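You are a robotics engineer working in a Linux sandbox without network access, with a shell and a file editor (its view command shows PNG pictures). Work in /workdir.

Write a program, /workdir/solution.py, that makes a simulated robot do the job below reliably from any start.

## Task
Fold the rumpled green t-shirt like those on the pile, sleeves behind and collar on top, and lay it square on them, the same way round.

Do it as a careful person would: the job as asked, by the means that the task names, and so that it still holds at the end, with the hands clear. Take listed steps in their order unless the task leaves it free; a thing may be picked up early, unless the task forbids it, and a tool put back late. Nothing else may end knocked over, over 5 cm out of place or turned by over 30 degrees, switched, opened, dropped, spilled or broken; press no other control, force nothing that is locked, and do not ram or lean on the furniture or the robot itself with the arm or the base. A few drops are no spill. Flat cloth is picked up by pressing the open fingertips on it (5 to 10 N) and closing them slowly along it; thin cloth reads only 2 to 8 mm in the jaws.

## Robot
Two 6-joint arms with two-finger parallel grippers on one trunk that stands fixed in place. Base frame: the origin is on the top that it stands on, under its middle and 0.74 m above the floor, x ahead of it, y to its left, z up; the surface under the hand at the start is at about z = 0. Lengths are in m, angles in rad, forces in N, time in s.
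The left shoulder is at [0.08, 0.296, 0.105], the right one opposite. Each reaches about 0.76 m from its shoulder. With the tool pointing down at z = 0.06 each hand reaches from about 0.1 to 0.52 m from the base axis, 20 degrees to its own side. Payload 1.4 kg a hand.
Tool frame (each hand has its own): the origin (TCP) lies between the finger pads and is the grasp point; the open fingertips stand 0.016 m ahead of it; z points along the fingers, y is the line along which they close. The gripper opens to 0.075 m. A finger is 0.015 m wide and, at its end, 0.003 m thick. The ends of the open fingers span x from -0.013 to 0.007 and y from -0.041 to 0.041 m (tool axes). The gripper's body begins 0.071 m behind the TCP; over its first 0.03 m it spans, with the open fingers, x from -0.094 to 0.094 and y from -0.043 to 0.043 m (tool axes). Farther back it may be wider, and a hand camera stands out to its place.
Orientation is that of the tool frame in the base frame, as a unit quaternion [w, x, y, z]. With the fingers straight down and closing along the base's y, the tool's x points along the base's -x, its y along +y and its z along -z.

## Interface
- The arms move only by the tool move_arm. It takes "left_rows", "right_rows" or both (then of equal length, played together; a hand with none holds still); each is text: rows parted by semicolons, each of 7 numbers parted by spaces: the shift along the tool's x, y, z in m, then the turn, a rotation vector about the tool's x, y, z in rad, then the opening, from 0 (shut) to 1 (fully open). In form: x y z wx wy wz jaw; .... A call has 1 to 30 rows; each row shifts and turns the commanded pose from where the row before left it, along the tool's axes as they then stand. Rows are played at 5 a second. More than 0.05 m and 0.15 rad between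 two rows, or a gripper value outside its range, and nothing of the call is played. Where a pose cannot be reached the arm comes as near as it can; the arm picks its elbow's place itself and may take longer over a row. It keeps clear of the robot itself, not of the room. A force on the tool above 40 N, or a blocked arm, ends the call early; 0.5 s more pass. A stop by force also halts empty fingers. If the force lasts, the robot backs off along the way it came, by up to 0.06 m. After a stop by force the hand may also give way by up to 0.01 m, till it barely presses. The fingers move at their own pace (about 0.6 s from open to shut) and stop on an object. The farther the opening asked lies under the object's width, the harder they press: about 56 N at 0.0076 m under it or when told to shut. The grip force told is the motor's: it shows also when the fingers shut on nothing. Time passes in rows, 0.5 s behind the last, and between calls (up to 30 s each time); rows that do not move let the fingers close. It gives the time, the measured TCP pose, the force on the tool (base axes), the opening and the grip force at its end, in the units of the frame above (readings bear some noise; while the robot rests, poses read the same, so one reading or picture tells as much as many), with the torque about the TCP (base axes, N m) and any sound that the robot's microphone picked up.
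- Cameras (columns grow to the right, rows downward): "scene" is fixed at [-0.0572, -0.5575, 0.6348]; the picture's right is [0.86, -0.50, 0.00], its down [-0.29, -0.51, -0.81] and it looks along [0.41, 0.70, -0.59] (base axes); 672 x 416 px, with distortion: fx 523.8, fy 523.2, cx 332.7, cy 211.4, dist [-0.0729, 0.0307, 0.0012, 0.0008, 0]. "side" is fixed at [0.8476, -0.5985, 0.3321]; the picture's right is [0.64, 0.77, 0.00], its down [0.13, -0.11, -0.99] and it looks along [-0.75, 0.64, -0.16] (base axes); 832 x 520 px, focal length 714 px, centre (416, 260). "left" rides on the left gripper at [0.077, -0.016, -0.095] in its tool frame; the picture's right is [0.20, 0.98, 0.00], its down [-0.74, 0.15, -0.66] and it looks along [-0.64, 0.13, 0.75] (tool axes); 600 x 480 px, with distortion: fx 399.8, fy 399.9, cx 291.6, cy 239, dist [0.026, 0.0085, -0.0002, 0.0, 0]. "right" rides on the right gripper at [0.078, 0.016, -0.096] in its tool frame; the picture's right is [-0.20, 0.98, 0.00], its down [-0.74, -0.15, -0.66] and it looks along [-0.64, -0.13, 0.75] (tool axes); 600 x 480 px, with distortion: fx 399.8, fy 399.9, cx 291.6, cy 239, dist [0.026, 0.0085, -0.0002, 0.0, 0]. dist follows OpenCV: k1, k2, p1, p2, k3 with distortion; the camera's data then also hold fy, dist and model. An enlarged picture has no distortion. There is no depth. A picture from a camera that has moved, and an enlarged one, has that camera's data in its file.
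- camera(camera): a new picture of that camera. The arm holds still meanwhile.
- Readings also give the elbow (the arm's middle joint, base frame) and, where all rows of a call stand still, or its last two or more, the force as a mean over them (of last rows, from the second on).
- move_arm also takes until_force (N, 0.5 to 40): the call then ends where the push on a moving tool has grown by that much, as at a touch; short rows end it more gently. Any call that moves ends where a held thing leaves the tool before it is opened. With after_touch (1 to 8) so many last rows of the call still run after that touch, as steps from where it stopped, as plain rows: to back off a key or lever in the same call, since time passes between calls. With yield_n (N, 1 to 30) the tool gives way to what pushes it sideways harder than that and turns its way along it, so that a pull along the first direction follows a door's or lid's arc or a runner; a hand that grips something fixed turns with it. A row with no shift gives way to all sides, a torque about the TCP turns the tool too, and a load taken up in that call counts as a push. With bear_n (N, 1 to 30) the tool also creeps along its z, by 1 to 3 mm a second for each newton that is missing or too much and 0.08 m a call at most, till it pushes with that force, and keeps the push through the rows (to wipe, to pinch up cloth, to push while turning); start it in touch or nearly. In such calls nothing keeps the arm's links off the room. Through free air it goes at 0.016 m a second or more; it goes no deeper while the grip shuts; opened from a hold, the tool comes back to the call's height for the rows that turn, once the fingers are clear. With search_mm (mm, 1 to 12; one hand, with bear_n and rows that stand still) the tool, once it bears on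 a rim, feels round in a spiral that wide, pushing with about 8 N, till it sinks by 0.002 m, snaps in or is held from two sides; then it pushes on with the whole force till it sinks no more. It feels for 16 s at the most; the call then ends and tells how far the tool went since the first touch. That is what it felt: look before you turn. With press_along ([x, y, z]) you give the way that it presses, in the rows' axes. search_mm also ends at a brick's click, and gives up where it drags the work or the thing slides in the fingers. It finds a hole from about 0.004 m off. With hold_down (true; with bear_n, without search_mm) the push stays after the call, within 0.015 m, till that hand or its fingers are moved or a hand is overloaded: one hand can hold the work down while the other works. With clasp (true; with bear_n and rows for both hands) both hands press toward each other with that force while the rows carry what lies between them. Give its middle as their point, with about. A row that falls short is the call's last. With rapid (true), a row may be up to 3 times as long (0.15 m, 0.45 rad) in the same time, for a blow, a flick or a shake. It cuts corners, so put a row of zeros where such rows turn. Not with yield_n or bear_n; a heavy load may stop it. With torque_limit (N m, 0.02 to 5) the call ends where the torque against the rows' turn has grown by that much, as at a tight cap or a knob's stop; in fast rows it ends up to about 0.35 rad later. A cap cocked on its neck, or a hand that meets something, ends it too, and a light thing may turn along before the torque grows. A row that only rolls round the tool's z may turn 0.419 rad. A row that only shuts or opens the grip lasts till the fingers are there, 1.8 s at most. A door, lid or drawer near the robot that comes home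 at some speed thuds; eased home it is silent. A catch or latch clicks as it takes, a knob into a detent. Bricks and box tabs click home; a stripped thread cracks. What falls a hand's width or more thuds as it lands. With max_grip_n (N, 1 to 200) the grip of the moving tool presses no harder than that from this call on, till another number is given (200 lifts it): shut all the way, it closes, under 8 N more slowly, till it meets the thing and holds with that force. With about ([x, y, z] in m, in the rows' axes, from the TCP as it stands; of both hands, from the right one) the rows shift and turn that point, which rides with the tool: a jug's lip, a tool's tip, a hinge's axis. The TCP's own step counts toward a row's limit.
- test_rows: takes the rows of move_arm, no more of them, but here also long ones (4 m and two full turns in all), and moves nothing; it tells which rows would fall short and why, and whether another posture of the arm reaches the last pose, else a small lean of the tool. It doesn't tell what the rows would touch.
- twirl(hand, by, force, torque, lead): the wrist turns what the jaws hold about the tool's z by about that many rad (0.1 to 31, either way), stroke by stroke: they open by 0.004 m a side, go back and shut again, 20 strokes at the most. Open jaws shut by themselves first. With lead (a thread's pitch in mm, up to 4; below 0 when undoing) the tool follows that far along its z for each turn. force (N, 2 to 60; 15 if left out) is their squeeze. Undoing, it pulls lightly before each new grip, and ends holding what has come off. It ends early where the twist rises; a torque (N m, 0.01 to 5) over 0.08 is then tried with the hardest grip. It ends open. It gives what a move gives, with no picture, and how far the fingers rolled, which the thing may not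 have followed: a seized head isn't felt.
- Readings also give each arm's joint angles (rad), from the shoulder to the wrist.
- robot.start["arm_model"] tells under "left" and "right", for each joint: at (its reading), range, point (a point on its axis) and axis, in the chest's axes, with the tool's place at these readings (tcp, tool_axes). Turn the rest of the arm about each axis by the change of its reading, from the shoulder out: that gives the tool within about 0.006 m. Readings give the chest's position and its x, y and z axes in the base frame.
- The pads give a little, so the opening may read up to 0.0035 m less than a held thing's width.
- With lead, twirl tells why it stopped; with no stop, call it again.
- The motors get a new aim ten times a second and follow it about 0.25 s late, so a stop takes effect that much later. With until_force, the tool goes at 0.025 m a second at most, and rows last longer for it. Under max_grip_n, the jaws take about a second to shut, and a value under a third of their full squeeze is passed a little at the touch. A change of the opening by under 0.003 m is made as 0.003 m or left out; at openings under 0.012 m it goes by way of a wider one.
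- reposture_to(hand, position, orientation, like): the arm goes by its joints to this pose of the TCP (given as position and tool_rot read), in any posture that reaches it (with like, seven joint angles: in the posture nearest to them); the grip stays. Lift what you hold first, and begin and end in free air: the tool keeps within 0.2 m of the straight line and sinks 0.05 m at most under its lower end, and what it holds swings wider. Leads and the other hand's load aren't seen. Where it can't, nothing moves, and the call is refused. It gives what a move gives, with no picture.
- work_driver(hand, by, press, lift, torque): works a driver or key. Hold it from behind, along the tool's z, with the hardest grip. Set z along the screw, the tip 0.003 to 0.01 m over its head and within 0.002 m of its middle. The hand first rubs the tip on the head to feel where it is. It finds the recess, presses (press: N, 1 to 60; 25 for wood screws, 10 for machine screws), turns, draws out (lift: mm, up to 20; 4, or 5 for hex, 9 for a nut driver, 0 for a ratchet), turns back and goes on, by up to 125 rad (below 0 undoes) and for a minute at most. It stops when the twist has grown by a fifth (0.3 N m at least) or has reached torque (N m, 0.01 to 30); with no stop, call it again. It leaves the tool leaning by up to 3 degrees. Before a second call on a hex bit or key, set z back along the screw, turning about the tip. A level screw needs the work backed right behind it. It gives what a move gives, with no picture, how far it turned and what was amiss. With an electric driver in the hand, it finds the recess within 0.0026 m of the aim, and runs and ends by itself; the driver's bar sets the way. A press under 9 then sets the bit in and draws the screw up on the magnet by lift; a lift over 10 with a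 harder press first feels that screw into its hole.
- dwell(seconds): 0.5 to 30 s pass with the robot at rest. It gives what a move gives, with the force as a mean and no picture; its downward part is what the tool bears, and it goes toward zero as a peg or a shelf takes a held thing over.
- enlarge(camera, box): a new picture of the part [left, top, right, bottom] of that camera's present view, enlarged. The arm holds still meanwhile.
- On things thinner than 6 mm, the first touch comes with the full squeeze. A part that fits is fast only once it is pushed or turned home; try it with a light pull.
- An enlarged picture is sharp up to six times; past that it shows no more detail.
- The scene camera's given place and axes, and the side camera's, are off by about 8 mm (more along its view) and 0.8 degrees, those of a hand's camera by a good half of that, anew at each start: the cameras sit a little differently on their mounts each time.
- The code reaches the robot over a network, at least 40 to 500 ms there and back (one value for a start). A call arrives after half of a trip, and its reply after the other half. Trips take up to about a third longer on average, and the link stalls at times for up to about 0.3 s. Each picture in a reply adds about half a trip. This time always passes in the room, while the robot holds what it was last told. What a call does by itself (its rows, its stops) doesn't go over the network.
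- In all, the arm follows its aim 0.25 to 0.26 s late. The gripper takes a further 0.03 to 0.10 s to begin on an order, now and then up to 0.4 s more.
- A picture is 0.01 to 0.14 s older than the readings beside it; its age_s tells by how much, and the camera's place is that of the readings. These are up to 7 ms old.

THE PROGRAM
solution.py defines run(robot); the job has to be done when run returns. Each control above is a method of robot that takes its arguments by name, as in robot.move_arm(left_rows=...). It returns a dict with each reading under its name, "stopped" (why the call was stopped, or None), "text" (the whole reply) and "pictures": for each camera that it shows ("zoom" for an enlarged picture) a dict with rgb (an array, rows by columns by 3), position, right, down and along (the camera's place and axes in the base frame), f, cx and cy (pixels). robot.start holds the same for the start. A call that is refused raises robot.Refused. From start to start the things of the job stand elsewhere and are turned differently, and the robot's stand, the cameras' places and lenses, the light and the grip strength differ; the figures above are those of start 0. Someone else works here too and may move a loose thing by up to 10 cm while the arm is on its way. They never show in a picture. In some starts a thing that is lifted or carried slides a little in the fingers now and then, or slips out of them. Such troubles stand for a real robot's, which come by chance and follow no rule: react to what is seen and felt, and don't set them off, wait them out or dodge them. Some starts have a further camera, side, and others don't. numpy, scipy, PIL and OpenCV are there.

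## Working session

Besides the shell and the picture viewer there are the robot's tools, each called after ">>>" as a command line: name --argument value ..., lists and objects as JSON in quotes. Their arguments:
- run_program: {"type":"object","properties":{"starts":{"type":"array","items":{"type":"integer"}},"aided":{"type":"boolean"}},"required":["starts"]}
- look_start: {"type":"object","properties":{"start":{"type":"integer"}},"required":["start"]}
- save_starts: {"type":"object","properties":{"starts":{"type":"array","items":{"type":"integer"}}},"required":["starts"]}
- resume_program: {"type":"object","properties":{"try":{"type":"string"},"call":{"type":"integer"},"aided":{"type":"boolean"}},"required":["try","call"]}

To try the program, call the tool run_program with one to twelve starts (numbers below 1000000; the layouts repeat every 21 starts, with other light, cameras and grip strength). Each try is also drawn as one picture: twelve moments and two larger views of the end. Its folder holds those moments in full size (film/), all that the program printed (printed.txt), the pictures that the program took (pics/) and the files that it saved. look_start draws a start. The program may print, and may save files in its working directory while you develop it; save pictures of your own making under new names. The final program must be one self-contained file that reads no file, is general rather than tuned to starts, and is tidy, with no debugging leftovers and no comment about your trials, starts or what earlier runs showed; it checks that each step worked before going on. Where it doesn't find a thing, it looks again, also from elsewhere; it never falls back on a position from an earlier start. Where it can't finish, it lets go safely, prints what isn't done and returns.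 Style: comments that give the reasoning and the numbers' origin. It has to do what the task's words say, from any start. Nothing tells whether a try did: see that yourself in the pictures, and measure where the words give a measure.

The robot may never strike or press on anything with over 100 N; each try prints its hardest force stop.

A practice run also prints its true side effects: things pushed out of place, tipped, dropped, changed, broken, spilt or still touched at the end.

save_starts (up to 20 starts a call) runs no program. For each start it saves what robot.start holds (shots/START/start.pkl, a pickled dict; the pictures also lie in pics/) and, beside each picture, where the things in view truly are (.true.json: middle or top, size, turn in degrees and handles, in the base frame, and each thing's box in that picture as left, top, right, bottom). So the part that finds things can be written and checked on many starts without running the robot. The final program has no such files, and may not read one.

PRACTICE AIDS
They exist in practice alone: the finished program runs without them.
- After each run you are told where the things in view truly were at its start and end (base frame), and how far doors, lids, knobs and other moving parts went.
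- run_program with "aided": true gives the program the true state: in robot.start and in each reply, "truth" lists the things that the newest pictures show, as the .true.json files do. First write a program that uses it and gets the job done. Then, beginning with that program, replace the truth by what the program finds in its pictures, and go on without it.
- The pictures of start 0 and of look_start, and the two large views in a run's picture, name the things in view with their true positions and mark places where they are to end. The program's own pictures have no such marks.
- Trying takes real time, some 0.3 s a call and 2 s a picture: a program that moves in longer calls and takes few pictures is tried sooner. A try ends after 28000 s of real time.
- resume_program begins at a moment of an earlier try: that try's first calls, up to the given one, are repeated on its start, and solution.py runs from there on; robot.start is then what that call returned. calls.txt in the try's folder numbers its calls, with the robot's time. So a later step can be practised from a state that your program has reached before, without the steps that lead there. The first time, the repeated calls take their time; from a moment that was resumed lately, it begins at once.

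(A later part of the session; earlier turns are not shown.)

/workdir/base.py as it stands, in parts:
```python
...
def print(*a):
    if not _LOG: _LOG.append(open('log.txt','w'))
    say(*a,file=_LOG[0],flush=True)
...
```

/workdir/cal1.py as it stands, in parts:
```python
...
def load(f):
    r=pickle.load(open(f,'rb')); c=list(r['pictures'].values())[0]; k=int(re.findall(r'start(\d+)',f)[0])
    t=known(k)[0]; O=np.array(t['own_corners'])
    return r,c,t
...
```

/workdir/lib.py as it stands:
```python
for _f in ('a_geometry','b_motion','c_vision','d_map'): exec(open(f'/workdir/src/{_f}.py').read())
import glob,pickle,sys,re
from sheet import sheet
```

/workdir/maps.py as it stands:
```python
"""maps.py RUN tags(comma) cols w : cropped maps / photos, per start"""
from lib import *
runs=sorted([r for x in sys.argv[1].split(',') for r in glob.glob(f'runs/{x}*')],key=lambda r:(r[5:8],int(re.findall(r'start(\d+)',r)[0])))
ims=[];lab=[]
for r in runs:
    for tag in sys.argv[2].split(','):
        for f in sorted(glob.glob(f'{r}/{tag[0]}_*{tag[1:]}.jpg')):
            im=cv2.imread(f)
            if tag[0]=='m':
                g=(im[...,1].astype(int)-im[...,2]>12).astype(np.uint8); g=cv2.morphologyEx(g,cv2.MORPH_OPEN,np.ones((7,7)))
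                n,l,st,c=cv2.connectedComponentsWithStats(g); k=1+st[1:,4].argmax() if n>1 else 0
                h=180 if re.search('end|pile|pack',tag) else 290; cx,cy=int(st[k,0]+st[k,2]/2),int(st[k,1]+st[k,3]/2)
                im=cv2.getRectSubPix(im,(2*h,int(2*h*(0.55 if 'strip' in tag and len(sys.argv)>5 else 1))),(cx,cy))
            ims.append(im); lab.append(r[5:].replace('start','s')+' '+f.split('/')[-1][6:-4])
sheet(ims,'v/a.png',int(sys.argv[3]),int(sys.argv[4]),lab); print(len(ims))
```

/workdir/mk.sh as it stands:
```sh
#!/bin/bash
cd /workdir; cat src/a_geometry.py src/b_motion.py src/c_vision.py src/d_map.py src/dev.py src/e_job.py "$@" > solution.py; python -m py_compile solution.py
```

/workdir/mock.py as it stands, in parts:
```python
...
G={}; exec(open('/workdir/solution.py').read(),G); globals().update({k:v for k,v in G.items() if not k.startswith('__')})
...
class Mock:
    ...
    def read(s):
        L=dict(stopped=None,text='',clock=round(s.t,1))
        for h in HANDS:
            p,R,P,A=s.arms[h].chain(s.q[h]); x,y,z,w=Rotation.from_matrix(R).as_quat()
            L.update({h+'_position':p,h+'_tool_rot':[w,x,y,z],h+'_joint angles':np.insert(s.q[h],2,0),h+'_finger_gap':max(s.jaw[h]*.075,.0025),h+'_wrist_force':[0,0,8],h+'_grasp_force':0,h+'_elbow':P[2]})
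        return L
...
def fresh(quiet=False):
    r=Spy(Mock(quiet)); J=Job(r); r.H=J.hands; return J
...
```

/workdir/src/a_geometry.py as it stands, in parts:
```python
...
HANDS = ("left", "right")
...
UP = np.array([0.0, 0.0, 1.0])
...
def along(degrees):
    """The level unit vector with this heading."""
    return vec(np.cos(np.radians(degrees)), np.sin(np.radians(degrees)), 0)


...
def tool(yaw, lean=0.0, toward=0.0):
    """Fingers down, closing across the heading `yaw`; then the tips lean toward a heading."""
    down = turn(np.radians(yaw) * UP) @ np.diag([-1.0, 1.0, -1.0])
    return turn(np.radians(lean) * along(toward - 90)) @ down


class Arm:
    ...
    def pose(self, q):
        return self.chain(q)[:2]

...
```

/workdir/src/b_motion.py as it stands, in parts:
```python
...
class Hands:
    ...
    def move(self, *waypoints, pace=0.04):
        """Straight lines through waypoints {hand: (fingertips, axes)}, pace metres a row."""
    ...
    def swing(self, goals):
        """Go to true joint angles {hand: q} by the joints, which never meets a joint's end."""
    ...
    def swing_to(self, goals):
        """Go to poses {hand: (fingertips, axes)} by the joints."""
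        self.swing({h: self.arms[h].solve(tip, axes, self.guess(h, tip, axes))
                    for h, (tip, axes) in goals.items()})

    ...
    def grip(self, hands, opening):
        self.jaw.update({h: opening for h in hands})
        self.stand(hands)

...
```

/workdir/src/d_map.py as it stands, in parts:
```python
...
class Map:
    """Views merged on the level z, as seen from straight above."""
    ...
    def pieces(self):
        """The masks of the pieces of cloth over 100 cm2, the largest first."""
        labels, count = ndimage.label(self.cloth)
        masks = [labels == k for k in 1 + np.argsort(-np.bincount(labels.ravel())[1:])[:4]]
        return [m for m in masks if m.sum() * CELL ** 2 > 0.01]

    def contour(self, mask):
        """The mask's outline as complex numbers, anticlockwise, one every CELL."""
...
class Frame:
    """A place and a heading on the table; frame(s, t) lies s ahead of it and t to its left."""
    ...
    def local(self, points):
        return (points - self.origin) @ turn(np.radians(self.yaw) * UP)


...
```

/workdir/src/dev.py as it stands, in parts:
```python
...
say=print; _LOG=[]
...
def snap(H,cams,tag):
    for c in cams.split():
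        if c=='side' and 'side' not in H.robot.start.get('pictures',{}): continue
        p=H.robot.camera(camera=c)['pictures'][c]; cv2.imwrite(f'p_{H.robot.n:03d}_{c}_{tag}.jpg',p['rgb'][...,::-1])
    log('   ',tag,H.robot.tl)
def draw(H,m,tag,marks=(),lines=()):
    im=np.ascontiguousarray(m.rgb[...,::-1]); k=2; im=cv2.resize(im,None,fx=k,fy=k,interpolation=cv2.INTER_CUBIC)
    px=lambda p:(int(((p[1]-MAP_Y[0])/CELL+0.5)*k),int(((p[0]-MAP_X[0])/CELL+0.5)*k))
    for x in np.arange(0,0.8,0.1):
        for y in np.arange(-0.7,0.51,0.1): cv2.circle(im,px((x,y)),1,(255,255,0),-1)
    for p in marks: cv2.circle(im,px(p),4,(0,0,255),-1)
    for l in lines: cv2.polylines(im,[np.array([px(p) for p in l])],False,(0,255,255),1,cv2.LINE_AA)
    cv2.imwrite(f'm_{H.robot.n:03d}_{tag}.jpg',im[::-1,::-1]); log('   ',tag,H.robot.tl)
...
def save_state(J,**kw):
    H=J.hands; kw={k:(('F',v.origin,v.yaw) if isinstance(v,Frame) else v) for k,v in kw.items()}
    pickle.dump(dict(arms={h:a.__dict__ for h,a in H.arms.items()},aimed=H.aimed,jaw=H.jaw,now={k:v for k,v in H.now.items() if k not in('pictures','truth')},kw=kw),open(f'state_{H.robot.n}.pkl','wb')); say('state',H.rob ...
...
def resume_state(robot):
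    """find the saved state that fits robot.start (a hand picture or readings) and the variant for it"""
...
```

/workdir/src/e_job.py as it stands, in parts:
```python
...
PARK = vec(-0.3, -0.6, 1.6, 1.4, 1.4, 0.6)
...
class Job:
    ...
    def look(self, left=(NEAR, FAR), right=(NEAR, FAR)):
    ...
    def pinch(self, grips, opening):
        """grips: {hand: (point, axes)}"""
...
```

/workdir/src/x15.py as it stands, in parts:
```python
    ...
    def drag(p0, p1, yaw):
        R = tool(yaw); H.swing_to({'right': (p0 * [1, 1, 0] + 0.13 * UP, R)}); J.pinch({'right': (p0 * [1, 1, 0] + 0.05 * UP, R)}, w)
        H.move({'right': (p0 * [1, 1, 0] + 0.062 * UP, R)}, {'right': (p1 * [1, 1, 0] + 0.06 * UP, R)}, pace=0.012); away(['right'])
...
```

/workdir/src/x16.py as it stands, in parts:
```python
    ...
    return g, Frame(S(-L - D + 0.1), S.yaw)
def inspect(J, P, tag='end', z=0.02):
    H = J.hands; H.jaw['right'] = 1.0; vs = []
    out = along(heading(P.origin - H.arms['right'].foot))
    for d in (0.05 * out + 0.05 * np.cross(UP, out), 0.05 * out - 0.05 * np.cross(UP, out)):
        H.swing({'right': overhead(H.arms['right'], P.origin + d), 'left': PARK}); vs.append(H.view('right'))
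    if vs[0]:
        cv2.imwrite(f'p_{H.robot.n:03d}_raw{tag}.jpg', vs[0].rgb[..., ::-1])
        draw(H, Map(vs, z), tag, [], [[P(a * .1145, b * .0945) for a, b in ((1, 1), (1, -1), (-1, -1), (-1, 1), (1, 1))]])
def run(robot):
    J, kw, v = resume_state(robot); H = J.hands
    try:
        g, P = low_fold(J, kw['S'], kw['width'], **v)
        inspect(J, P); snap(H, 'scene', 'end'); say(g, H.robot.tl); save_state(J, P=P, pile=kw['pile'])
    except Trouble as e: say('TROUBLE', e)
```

View /workdir/v/a.png

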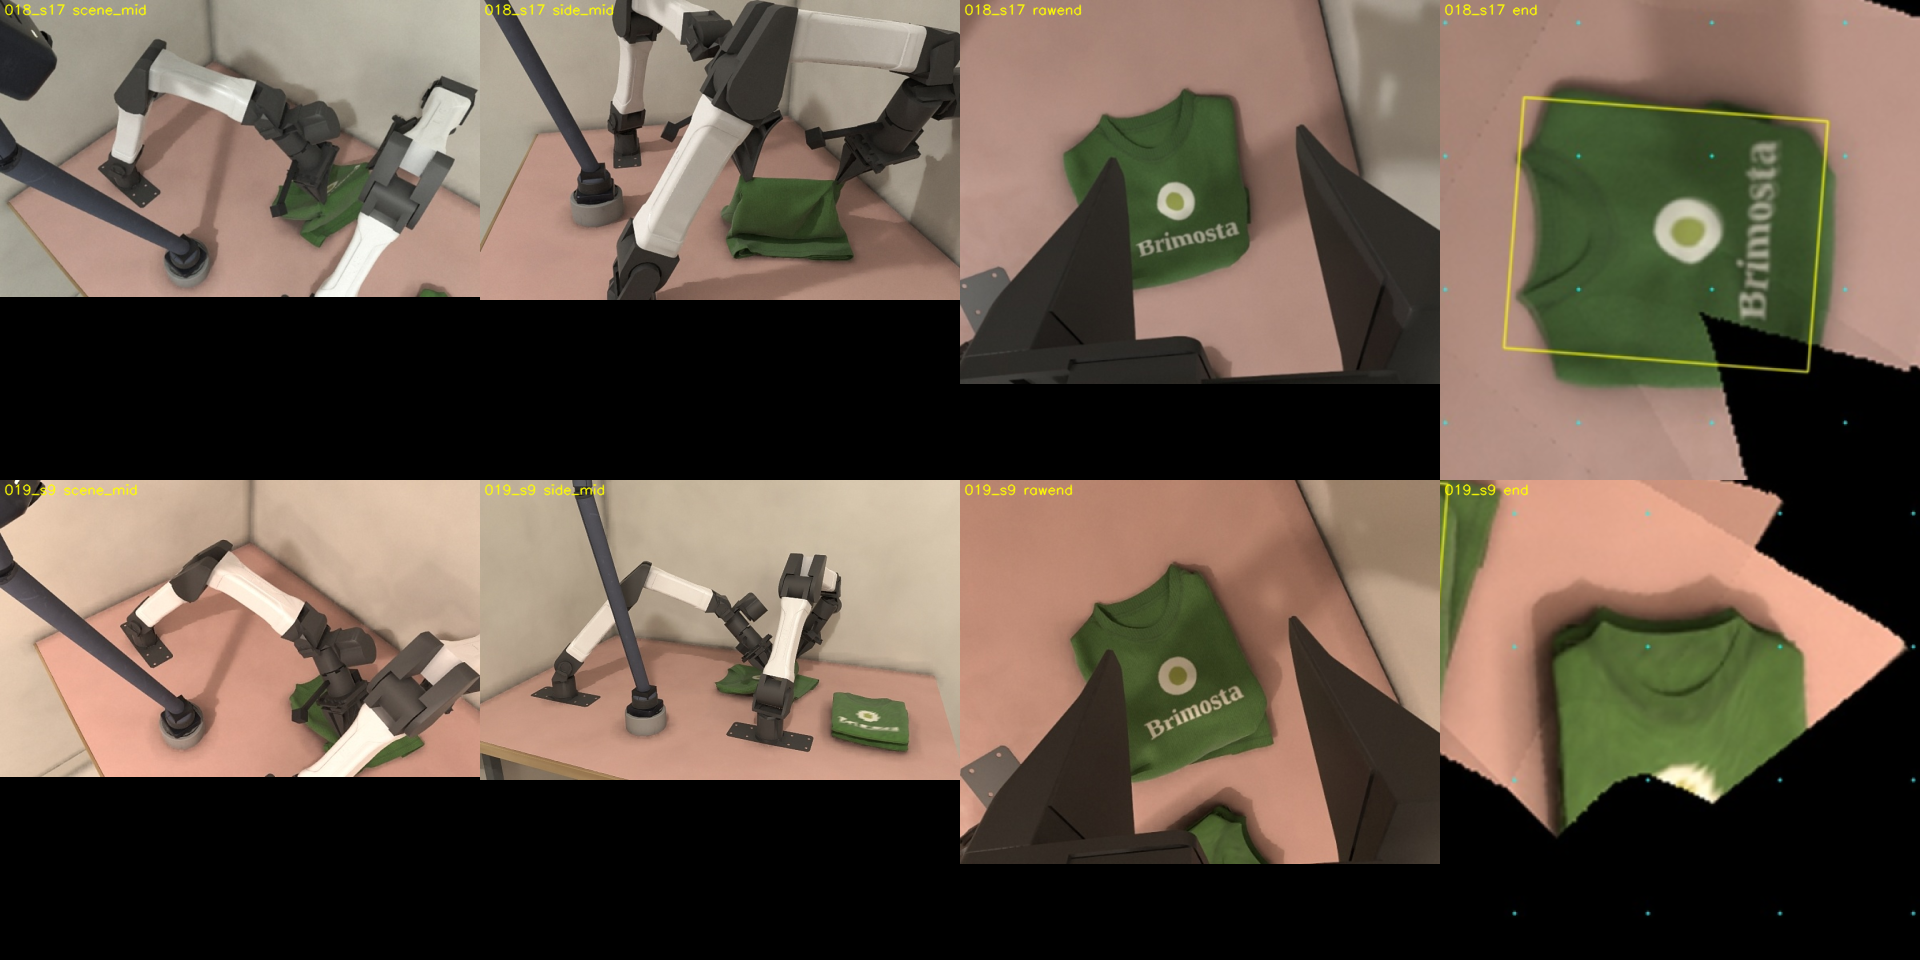

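```bash
cd /workdir
python - <<'E'
s=open('/workdir/src/x16.py').read()
b=s.index('def inspect')
s='''def across(S, s, hw, z):
    y = S(s)[1]
    f = lambda *v: np.interp(-y, [-0.03, 0.12, 0.28], v)
    return {'left': (S(s, hw, z), tool(f(-15, 5, 5), f(30, 33, 45), f(-25, -36, -90))), 'right': (S(s, -hw, z), tool(f(25, 15, 11), f(22, 32, 28), f(50, 100, 92)))}
def across_low(S, s, hw, z):
    y = S(s)[1]
    f = lambda *v: np.interp(-y, [-0.03, 0.1], v)
    return {'left': (S(s, hw, z), tool(f(-15, -10), f(30, 30), f(-25, -20))), 'right': (S(s, -hw, z), tool(f(25, 25), f(22, 25), f(50, 105)))}
def tuck(J, S, s, hw, path, w=0.03, pace=0.025, stretch=0.002):
    H = J.hands
    grips = across_low(S, s, hw, 0)
    H.swing_to({'left': (grips['left'][0] + 0.08 * UP + 0.02 * along(S.yaw + 90), grips['left'][1]), 'right': (grips['right'][0] + 0.08 * UP, grips['right'][1])})
    g = J.pinch(grips, w)
    H.move({k: (H.pose(k)[0] + 0.03 * UP, grips[k][1]) for k in HANDS})
    H.move(*[across(S, s - x, hw + stretch, z) for x, z in path[:2]], pace=pace); snap(H, 'side', 'mid')
    H.move(*[across(S, s - x, hw + stretch, z) for x, z in path[2:]], pace=pace)
    H.grip(HANDS, 0.25)
    H.move({k: (H.pose(k)[0] - 0.004 * along(S.yaw) + 0.04 * UP, H.pose(k)[1]) for k in HANDS}, across(S, s - path[-1][0] + 0.05, hw + 0.01, 0.11), pace=0.025)
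    snap(H, 'side', 'mid')
    return g
def low_fold(J, S, width, total=0.435, hem=0.125, top=0.228, back=0.05, h2=0.075, inset=0.016):
    H = J.hands; hw = width / 2 - inset; w = 0.03
    e = hem - w / 2
    g = tuck(J, S, hem - total, hw - 0.003, [(-back, e * 0.7), (-back - 0.01, e + 0.02), (-back, e), (-back + e * 0.6, e * 0.6), (-back + e, 0.025)])
    m = Map(J.look(right=()), 0.008); c = m.contour(m.pieces()[0]); Q = S.local(np.c_[c.real, c.imag, 0 * c.real]); draw(H, m, 'tuck')
    s1, s0 = Q[:, 0].max(), Q[np.abs(Q[:, 1]) < 0.05, 0].min(); s = s1 - top
    t = Q[np.abs(Q[:, 0] - s) < 0.005, 1]; say('tucked', round(s1, 3), round(s1 - s0, 3), t.min().round(3), t.max().round(3))
    S2 = Frame(S(0, (t.min() + t.max()) / 2), S.yaw); r = s - s0
    g2 = tuck(J, S2, s, np.ptp(t) / 2 - inset, [(0.02, h2), (r, h2), (2 * r - 0.03, h2 * 0.7), (2 * r + 0.005, 0.025)])
    p, R = H.pose('left'); H.move({'left': (p + 0.15 * along(85) + 0.08 * UP, R)})
    return (g, g2), Frame(S2(s - 2 * r + 0.095), S.yaw)
'''+s[b:]
open('/workdir/src/x17.py','w').write(s)
E
./mk.sh src/f_steps.py src/x17.py; echo '{"015_start9":{"total":0.425,"h2":0.06},"015_start17":{"total":0.43}}' > variants.json
cat > t16.py <<'E'
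exec(open('/workdir/mock.py').read())
J=fresh(); H=J.hands; H.swing({h:PARK for h in HANDS}); H.view=lambda h:None
D=pickle.load(open('/workdir/runs/015_start9/state_81.pkl','rb'))['kw']; S=Frame(*D['S'][1:])
e=.11;back=.05
J.look(); tuck(J,S,-.31,.075,[(-back, e * 0.7), (-back - 0.01, e + 0.02), (-back, e), (-back + e * 0.6, e * 0.6), (-back + e, 0.025)]); J.look(right=()); print('second')
r=.09;h2=.07; tuck(J,S,-.29,.075,[(0.02, h2), (r, h2), (2 * r - 0.03, h2 * 0.7), (2 * r + 0.005, 0.025)]);print(H.robot.r.worst['arms'])
E
python t16.py
```

```text
1 {'l': [243, 302, 309], 'r': [243, -301, 309]} ['w45 -0.015 lw2']
second
(np.float64(0.0333024878572164), 'body/body')
```

>>> resume_program --try "015_start17" --call 79 --aided true

```text
start 17: the program ran to its end; ended at 251 s after 39 calls; force stops 0; side effects: none; picture: runs/020_start17/film.png
truly, at the start (base frame, m): green t-shirt middle [0.279, -0.172, 0.009], its own corners (two of the hem, then the upper outer ends) [[0.107, -0.072, 0.002], [0.182, -0.3, 0.002], [0.322, -0.377, 0.002], [0.347, 0.054, 0.003]], the middle of its top edge [0.45, -0.191, 0.002], 64% lying open; folded green t-shirt middle [0.198, -0.517, 0.031], turned -89.0 degrees
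truly, at the end (base frame, m): green t-shirt middle [0.355, -0.299, 0.015], its own corners (two of the hem, then the upper outer ends) [[0.274, -0.404, 0.002], [0.41, -0.28, 0.007], [0.361, -0.258, 0.001], [0.384, -0.236, 0.005]], the middle of its top edge [0.405, -0.158, 0.003], 32% lying open; folded green t-shirt middle [0.198, -0.517, 0.031], turned -89.0 degrees; folded green t-shirt middle [0.209, -0.524, 0.01], turned -91.0 degrees
015_start17 0.001 {'total': 0.43}
tucked -0.06 0.385 -0.117 0.07
({'left': 0.0012, 'right': 0.002}, {'left': 0.0027, 'right': 0.0039}) c [[299, -149, 16], [274, -404, 2], [420, -410, 29], [474, -173, 3]] own [[274, -404, 2], [410, -280, 7], [361, -258, 1], [384, -236, 5]] neck [405, -158, 3] open 0.32 top 0.049
state 39
```

>>> resume_program --try "015_start9" --call 81 --aided true

```text
start 9: the program ran to its end; ended at 246 s after 41 calls; force stops 0; side effects: none; picture: runs/021_start9/film.png
truly, at the start (base frame, m): green t-shirt middle [0.221, -0.092, 0.009], its own corners (two of the hem, then the upper outer ends) [[0.087, 0.056, 0.002], [0.09, -0.184, 0.002], [0.199, -0.3, 0.002], [0.354, 0.102, 0.003]], the middle of its top edge [0.378, -0.162, 0.002], 64% lying open; folded green t-shirt middle [0.198, -0.517, 0.031], turned -89.0 degrees; folded green t-shirt middle [0.209, -0.524, 0.01], turned -91.0 degrees
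truly, at the end (base frame, m): green t-shirt middle [0.354, -0.153, 0.011], its own corners (two of the hem, then the upper outer ends) [[0.224, -0.18, 0.012], [0.403, -0.224, 0.001], [0.371, -0.094, 0.001], [0.395, -0.077, 0.006]], the middle of its top edge [0.414, 0.004, 0.002], 42% lying open
015_start9 0.0016 {'total': 0.425, 'h2': 0.06}
tucked -0.061 0.315 -0.115 0.124
({'left': 0.0026, 'right': 0.0019}, {'left': 0.0031, 'right': 0.0043}) c [[310, 18, 14], [213, -265, 17], [415, -280, 19], [485, -22, 10]] own [[224, -180, 12], [403, -224, 1], [371, -94, 1], [395, -77, 6]] neck [414, 4, 2] open 0.42 top 0.05
state 41
```

```bash
cd /workdir; python maps.py 020,021 pmid,mtuck,prawend 6 330
```

```text
12
```

View /workdir/v/a.png

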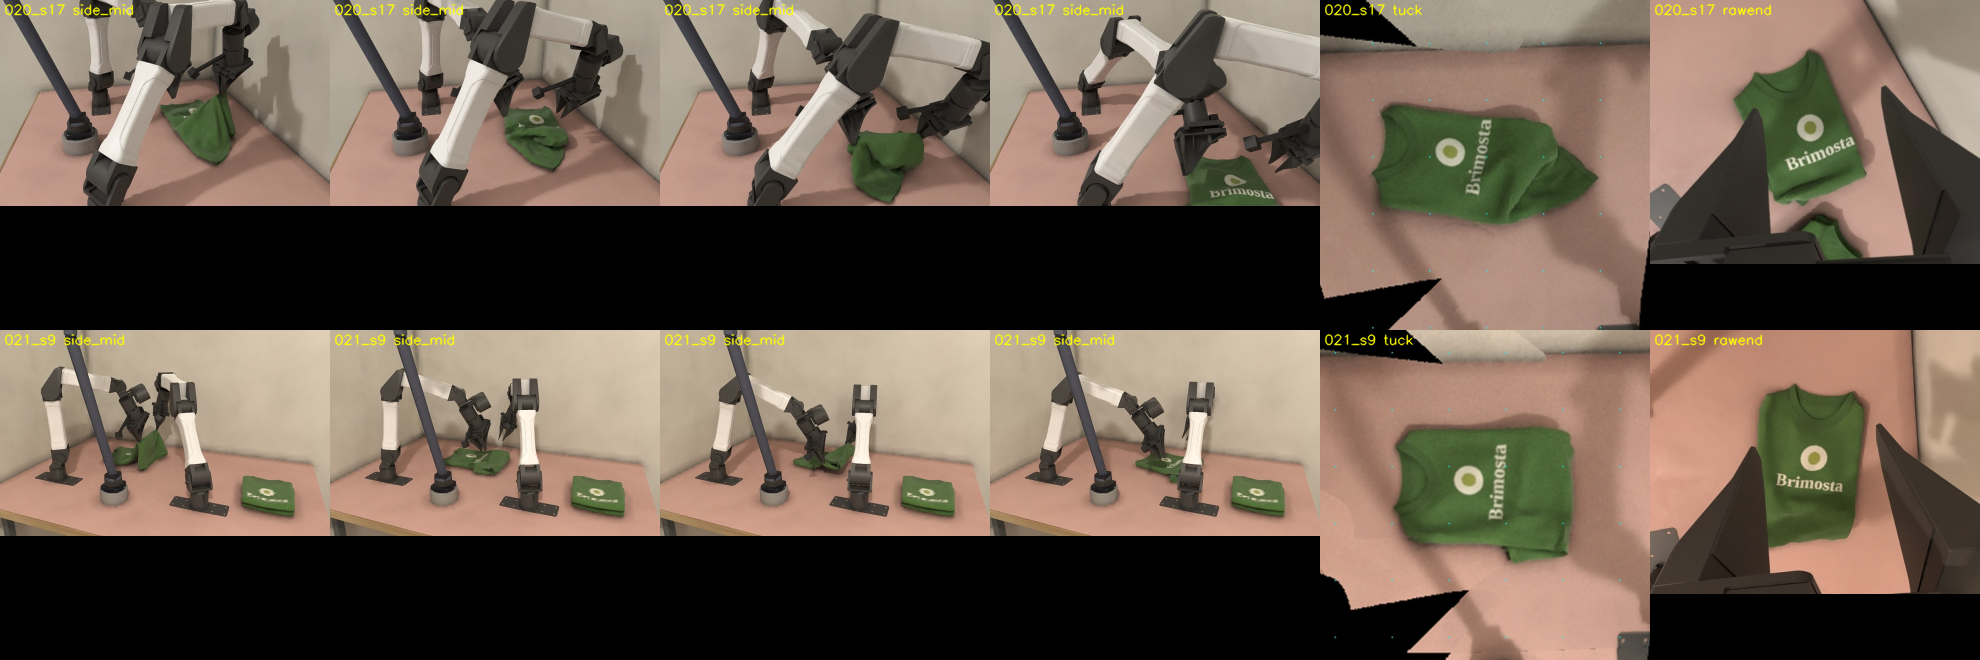

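```bash
cd /workdir
python - <<'E'
s=open('/workdir/src/x17.py').read()
a=s.index('def low_fold'); b=s.index('def inspect'); c=s.index('def run')
s=s[:a]+s[b:c]+'''def run(robot):
    J, kw, v = resume_state(robot); H = J.hands
    try:
        if 'S' in kw:
            S = kw['S']; L = 0.228
            g = tuck(J, S, -L, kw['width'] / 2 - 0.016, [(-0.01, 0.15), (-0.02, 0.225), (0.09, 0.14), (0.195, 0.025)])
            m = Map(J.look(right=()), 0.015); c = m.contour(m.pieces()[0]); Q = S.local(np.c_[c.real, c.imag, 0 * c.real]); draw(H, m, 'pack')
            s1 = Q[:, 0].max(); t = Q[np.abs(Q[:, 0] - (s1 - 0.05)) < 0.005, 1]
            kw = dict(P=Frame(S(s1, (t.min() + t.max()) / 2), S.yaw), width=np.ptp(t), pile=kw['pile']); say(g, kw['width'], H.robot.tl); save_state(J, **kw)
        P, hw = kw['P'], kw['width'] / 2
        def W(s, z): return {'left': (P(s, hw - v['il'], z), tool(P.yaw - 180 + 20, 30, -10)), 'right': (P(s, -hw + v['ir'], z), tool(P.yaw - 10, 22, 70))}
        grips = W(-v['s'], 0.01)
        H.swing_to({k: (p + 0.08 * UP, R) for k, (p, R) in grips.items()})
        g = {**J.pinch({'left': grips['left']}, v['wl']), **J.pinch({'right': grips['right']}, v['wr'])}
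        H.move({k: (H.pose(k)[0] + 0.03 * UP, grips[k][1]) for k in HANDS})
        H.move(W(-0.1, 0.15), W(-0.2, 0.25), pace=0.025); snap(H, 'scene side left right', 'up'); say(g, H.robot.tl)
        H.move(W(-0.2, 0.19), W(-0.1, 0.11), W(-0.02, 0.03), pace=0.02)
        H.grip(HANDS, 0.4); H.move({k: (H.pose(k)[0] + 0.09 * UP, H.pose(k)[1]) for k in HANDS})
        m = Map(J.look(right=()), 0.015); draw(H, m, 'pack'); say(H.robot.tl)
    except Trouble as e: say('TROUBLE', e)
'''
open('/workdir/src/x18.py','w').write(s)
E
./mk.sh src/f_steps.py src/x18.py; echo '{"all":{"s":0.05,"il":0.035,"ir":0.022,"wl":0.04,"wr":0.06}}' > variants.json
cat > t16.py <<'E'
exec(open('/workdir/mock.py').read())
J=fresh(); H=J.hands; H.swing({h:PARK for h in HANDS}); H.view=lambda h:None
D=pickle.load(open('/workdir/runs/015_start9/state_81.pkl','rb'))['kw']; S=Frame(*D['S'][1:])
J.look(); tuck(J,S,-.228,.075,[(-0.01, 0.15), (-0.02, 0.225), (0.09, 0.14), (0.195, 0.025)]); J.look(right=()); print('second')
G['resume_state']=lambda r:(J,dict(P=Frame((0.37,0.05),86),width=.22),json.load(open('/workdir/variants.json'))['all']); G['Map']=lambda *a:0; G['draw']=lambda *a:0; run(0)
E
python t16.py
```

```text
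1 {'l': [243, 302, 309], 'r': [243, -301, 309]} ['w45 -0.015 lw2']
8 {'l': [279, 38, 18]} ['arms 0.025 body/body']
9 {'l': [279, 38, 18]} ['arms 0.025 body/body']
second
30 {'l': [271, -138, 261], 'r': [438, -163, 263]} ['arms 0.001 w2/fore']
{'left': 0.0025, 'right': 0.0025} 
31 {'l': [286, 37, 44], 'r': [454, 18, 45]} ['arms -0.015 w2/elbow']
```

```bash
cd /workdir && sed -i "s/tool(P.yaw - 180 + 20, 30, -10)/tool(P.yaw - 180 + 20, 30, -30)/; s/tool(P.yaw - 10, 22, 70)/tool(P.yaw - 10, 22 - s * 60, 95)/" src/x18.py && ./mk.sh src/f_steps.py src/x18.py && python t16.py
```

```text
1 {'l': [243, 302, 309], 'r': [243, -301, 309]} ['w45 -0.015 lw2']
8 {'l': [279, 38, 18]} ['arms 0.025 body/body']
9 {'l': [279, 38, 18]} ['arms 0.025 body/body']
second
{'left': 0.0025, 'right': 0.0025} 
31 {'l': [287, 39, 44], 'r': [456, 17, 45]} ['arms 0.025 w2/elbow']
```

>>> resume_program --try "015_start17" --call 79 --aided true

```text
start 17: the program ran to its end; ended at 244 s after 37 calls; force stops 0; side effects: promo tee is still touched; picture: runs/022_start17/film.png
truly, at the start (base frame, m): green t-shirt middle [0.279, -0.172, 0.009], its own corners (two of the hem, then the upper outer ends) [[0.107, -0.072, 0.002], [0.182, -0.3, 0.002], [0.322, -0.377, 0.002], [0.347, 0.054, 0.003]], the middle of its top edge [0.45, -0.191, 0.002], 64% lying open; folded green t-shirt middle [0.198, -0.517, 0.031], turned -89.0 degrees
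truly, at the end (base frame, m): green t-shirt middle [0.353, -0.137, 0.126], its own corners (two of the hem, then the upper outer ends) [[0.234, -0.027, 0.006], [0.434, -0.039, 0.002], [0.475, -0.143, 0.168], [0.24, -0.115, 0.138]], the middle of its top edge [0.371, -0.107, 0.245], 30% lying open
015_start17 0.001 {'s': 0.05, 'il': 0.035, 'ir': 0.022, 'wl': 0.04, 'wr': 0.06}
{'left': 0.0023, 'right': 0.0023} 0.26571812025964275 c [[263, 42, 19], [254, -166, 15], [404, -187, 32], [514, 1, 6]] own [[240, -6, 5], [426, -26, 2], [408, 6, 1], [286, 3, 3]] neck [388, 59, 2] open 0.39 top 0.044
state 19
{'left': 0.0031, 'right': 0.0047} c [[221, -11, 8], [216, -162, 183], [479, -192, 177], [466, -56, 1]] own [[235, -25, 5], [434, -39, 2], [476, -142, 171], [241, -115, 146]] neck [373, -107, 249] open 0.3 top 0.269
TROUBLE a pose was out of reach
```

```bash
cd /workdir; python maps.py 022 pmid,mpack,pup 4 480
```

```text
7
```

View /workdir/v/a.png

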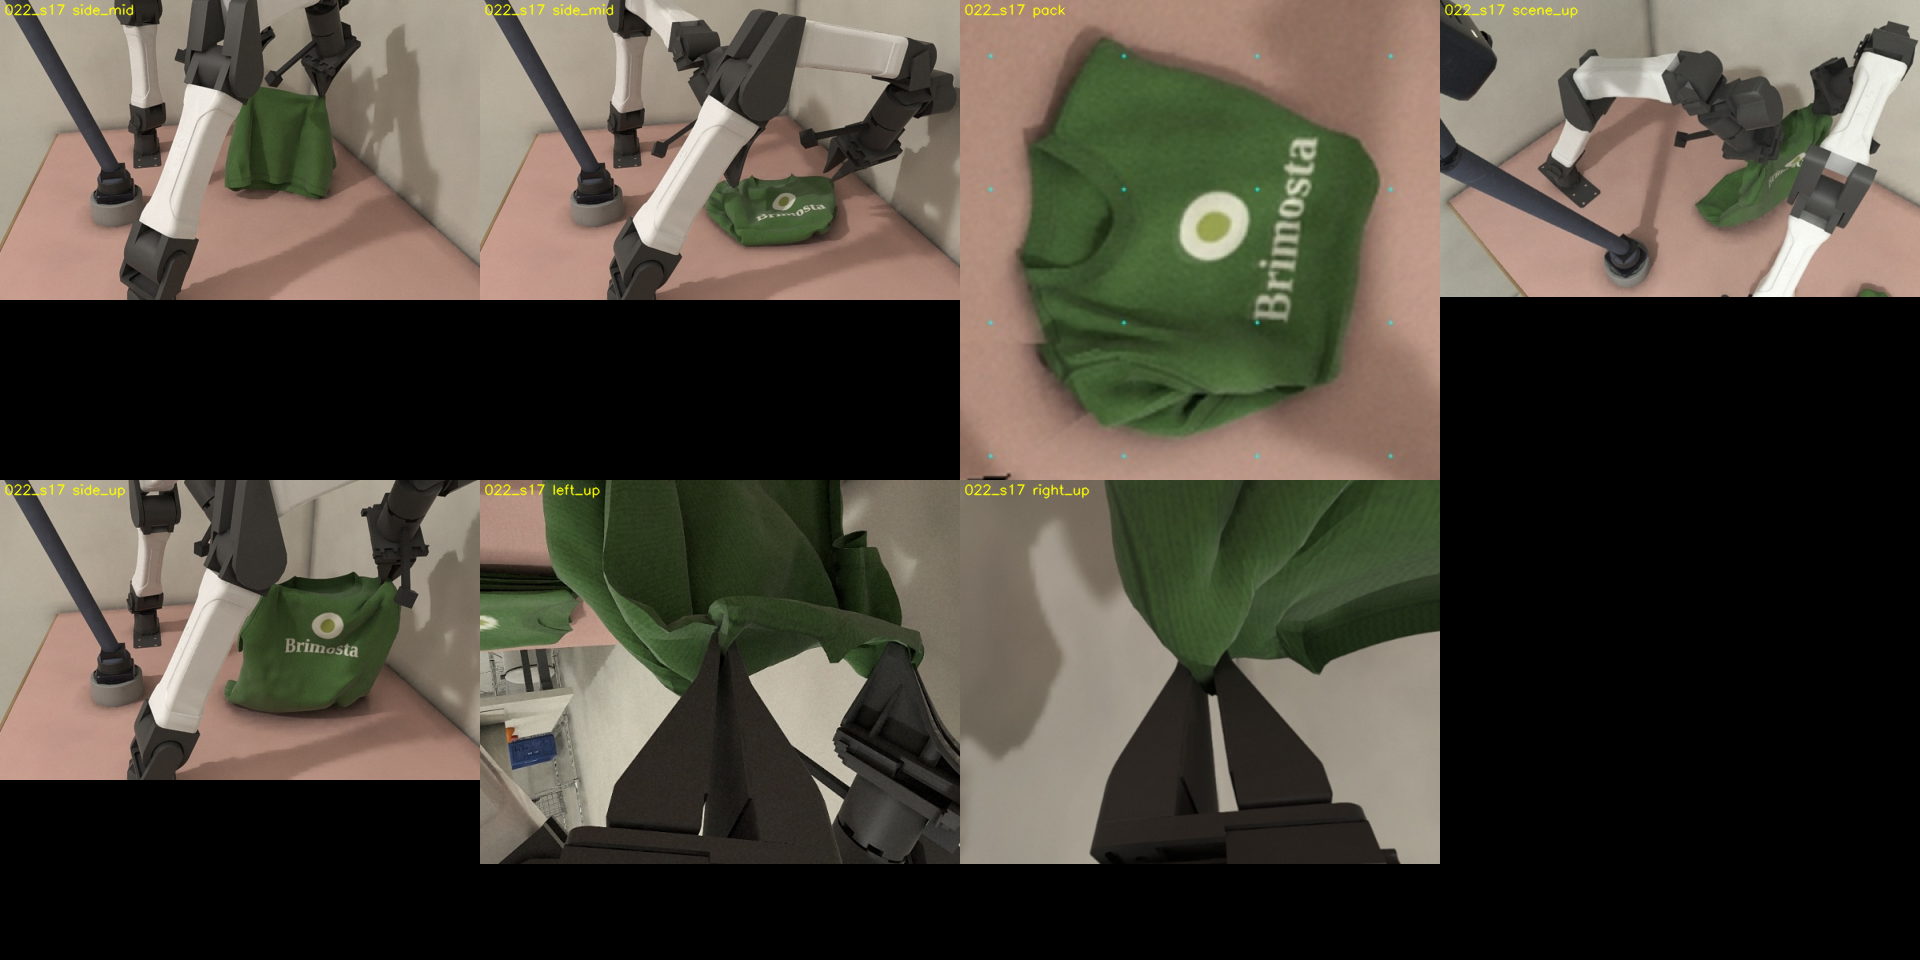

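```bash
cd /workdir && tail -n 16 runs/022_start17/log.txt | cut -c1-250
```

```text
[22] 6s t=222.9 n=4 {'bear_n': 8}  | l [276  27  16] F[0 0 2] g39.8/0
[23] 5s t=224.5 n=4 {'bear_n': 8}  | l [280  22  16] F[-1  1  6] g39.8/0
   pinch miss {'left': array([  4., -10.,   6.])}
[24] 5s t=225.9 n=1   | l [279  23  11] F[1 0 3] g3.1/50
[25] 5s t=227.3 n=2   | r [484  18  30] F[-8 -4 -1] g59.7/0
[26] 4s t=228.3 n=1   | r [485  17  26] F[-1  0  0] g59.7/0
[27] 6s t=230.0 n=4 {'bear_n': 8}  | r [485  17  15] F[-1  0  1] g59.7/0
[28] 7s t=231.8 n=4 {'bear_n': 8}  | r [485  17  10] F[2 3 8] g59.7/0
[29] 7s t=233.5 n=4 {'bear_n': 8}  | r [485  18  10] F[2 1 8] g59.7/0
   pinch miss {'right': array([1., 2., 0.])}
[30] 11s t=235.8 n=1   | r [484  23  11] F[-2  0  4] g4.7/50
[31] 7s t=236.9 n=1   | l [277  29  28] F[ 1 -3 -1] g3.1/50 | r [478  20  13] F[-2 -1  0] g4.7/51
[32] 15s t=240.1 n=12   | l [ 271 -116  246] F[ 1  4 -5] g3.1/50 | r [ 469 -135  245] F[-2  1 -3] g4.7/50
    up c [[221, -11, 8], [216, -162, 183], [479, -192, 177], [466, -56, 1]] own [[235, -25, 5], [434, -39, 2], [476, -142, 171], [241, -115, 146]] neck [373, -107, 249] open 0.3 top 0.269
[37] 5s t=243.5 n=16   | l [ 269 -115  239] F[ 0  6 -6] g3.1/50 | r [ 466 -135  242] F[0 1 1] g4.7/50
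     >> right hand out of reach, approached as far as the arm can: row 1 (row 1: joint 4 at its end (1 is at the shoulder); short by 0.007 m and 0.052 rad)
```

```bash
cd /workdir && python - <<'E'
s=open('/workdir/src/x18.py').read()
c=s.index('def run')
s=s[:c]+'''def run(robot):
    J, kw, v = resume_state(robot); H = J.hands
    try:
        S = kw['S']; L = 0.228; e = L - v['w'] / 2
        g = tuck(J, S, -L, kw['width'] / 2 - v['inset'], [(-0.01, 0.15), (-0.02, e + 0.01), (0.09, 0.13), (e - 0.015, 0.025)], w=v['w'])
        m = Map(J.look(right=()), 0.015); c = m.contour(m.pieces()[0]); Q = S.local(np.c_[c.real, c.imag, 0 * c.real]); draw(H, m, 'pack')
        s1 = Q[:, 0].max(); t = Q[np.abs(Q[:, 0] - (s1 - 0.05)) < 0.005, 1]
        kw = dict(P=Frame(S(s1, (t.min() + t.max()) / 2), S.yaw), width=np.ptp(t), pile=kw['pile']); say(g, kw['width'], H.robot.tl); save_state(J, **kw)
    except Trouble as e: say('TROUBLE', e)
'''
s=s.replace("snap(H, 'side', 'mid')\n    H.move(*[across","snap(H, 'side left right', 'mid')\n    H.move(*[across").replace("H.grip(HANDS, 0.25)","H.grip(HANDS, 0.4)")
open('/workdir/src/x19.py','w').write(s)
E
./mk.sh src/f_steps.py src/x19.py; echo '{"all":{"w":0.07,"inset":0.028},"015_start9":{"w":0.055,"inset":0.035}}' > variants.json
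```

```text
(no output)
```

>>> resume_program --try "015_start17" --call 79 --aided true

```text
start 17: the program ran to its end; ended at 210 s after 20 calls; force stops 0; side effects: none; picture: runs/023_start17/film.png
truly, at the start (base frame, m): green t-shirt middle [0.279, -0.172, 0.009], its own corners (two of the hem, then the upper outer ends) [[0.107, -0.072, 0.002], [0.182, -0.3, 0.002], [0.322, -0.377, 0.002], [0.347, 0.054, 0.003]], the middle of its top edge [0.45, -0.191, 0.002], 64% lying open; folded green t-shirt middle [0.198, -0.517, 0.031], turned -89.0 degrees
truly, at the end (base frame, m): green t-shirt middle [0.349, -0.077, 0.014], its own corners (two of the hem, then the upper outer ends) [[0.257, 0.018, 0.009], [0.387, -0.003, 0.01], [0.386, 0.012, 0.001], [0.333, -0.019, 0.007]], the middle of its top edge [0.368, 0.038, 0.002], 32% lying open; folded green t-shirt middle [0.198, -0.517, 0.031], turned -89.0 degrees; folded green t-shirt middle [0.209, -0.524, 0.01], turned -91.0 degrees
015_start17 0.001 {'w': 0.07, 'inset': 0.028}
{'left': 0.0047, 'right': 0.0047} 0.25402212614384595 c [[240, 19, 10], [257, -161, 22], [413, -177, 39], [492, 0, 20]] own [[257, 18, 9], [387, -3, 10], [386, 12, 1], [333, -19, 7]] neck [368, 38, 2] open 0.32 top 0.046
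state 20
```

>>> resume_program --try "015_start9" --call 81 --aided true

```text
start 9: the program ran to its end; ended at 211 s after 21 calls; force stops 0; side effects: none; picture: runs/024_start9/film.png
truly, at the start (base frame, m): green t-shirt middle [0.221, -0.092, 0.009], its own corners (two of the hem, then the upper outer ends) [[0.087, 0.056, 0.002], [0.09, -0.184, 0.002], [0.199, -0.3, 0.002], [0.354, 0.102, 0.003]], the middle of its top edge [0.378, -0.162, 0.002], 64% lying open; folded green t-shirt middle [0.198, -0.517, 0.031], turned -89.0 degrees; folded green t-shirt middle [0.209, -0.524, 0.01], turned -91.0 degrees
truly, at the end (base frame, m): green t-shirt middle [0.346, -0.075, 0.015], its own corners (two of the hem, then the upper outer ends) [[0.241, -0.035, 0.011], [0.428, -0.026, 0.002], [0.398, 0.004, 0.001], [0.316, -0.018, 0.001]], the middle of its top edge [0.351, 0.052, 0.002], 36% lying open; folded green t-shirt middle [0.198, -0.517, 0.031], turned -89.0 degrees; folded green t-shirt middle [0.209, -0.524, 0.01], turned -91.0 degrees
015_start9 0.0016 {'w': 0.055, 'inset': 0.035}
{'left': 0.0065, 'right': 0.0024} 0.2535813262747107 c [[226, 24, 7], [249, -174, 25], [429, -160, 34], [494, 24, 5]] own [[241, -35, 11], [428, -26, 2], [398, 4, 1], [316, -18, 1]] neck [351, 52, 2] open 0.36 top 0.051
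state 21
```

```bash
cd /workdir; python maps.py 023,024 pmid,mpack 5 390
```

```text
10
```

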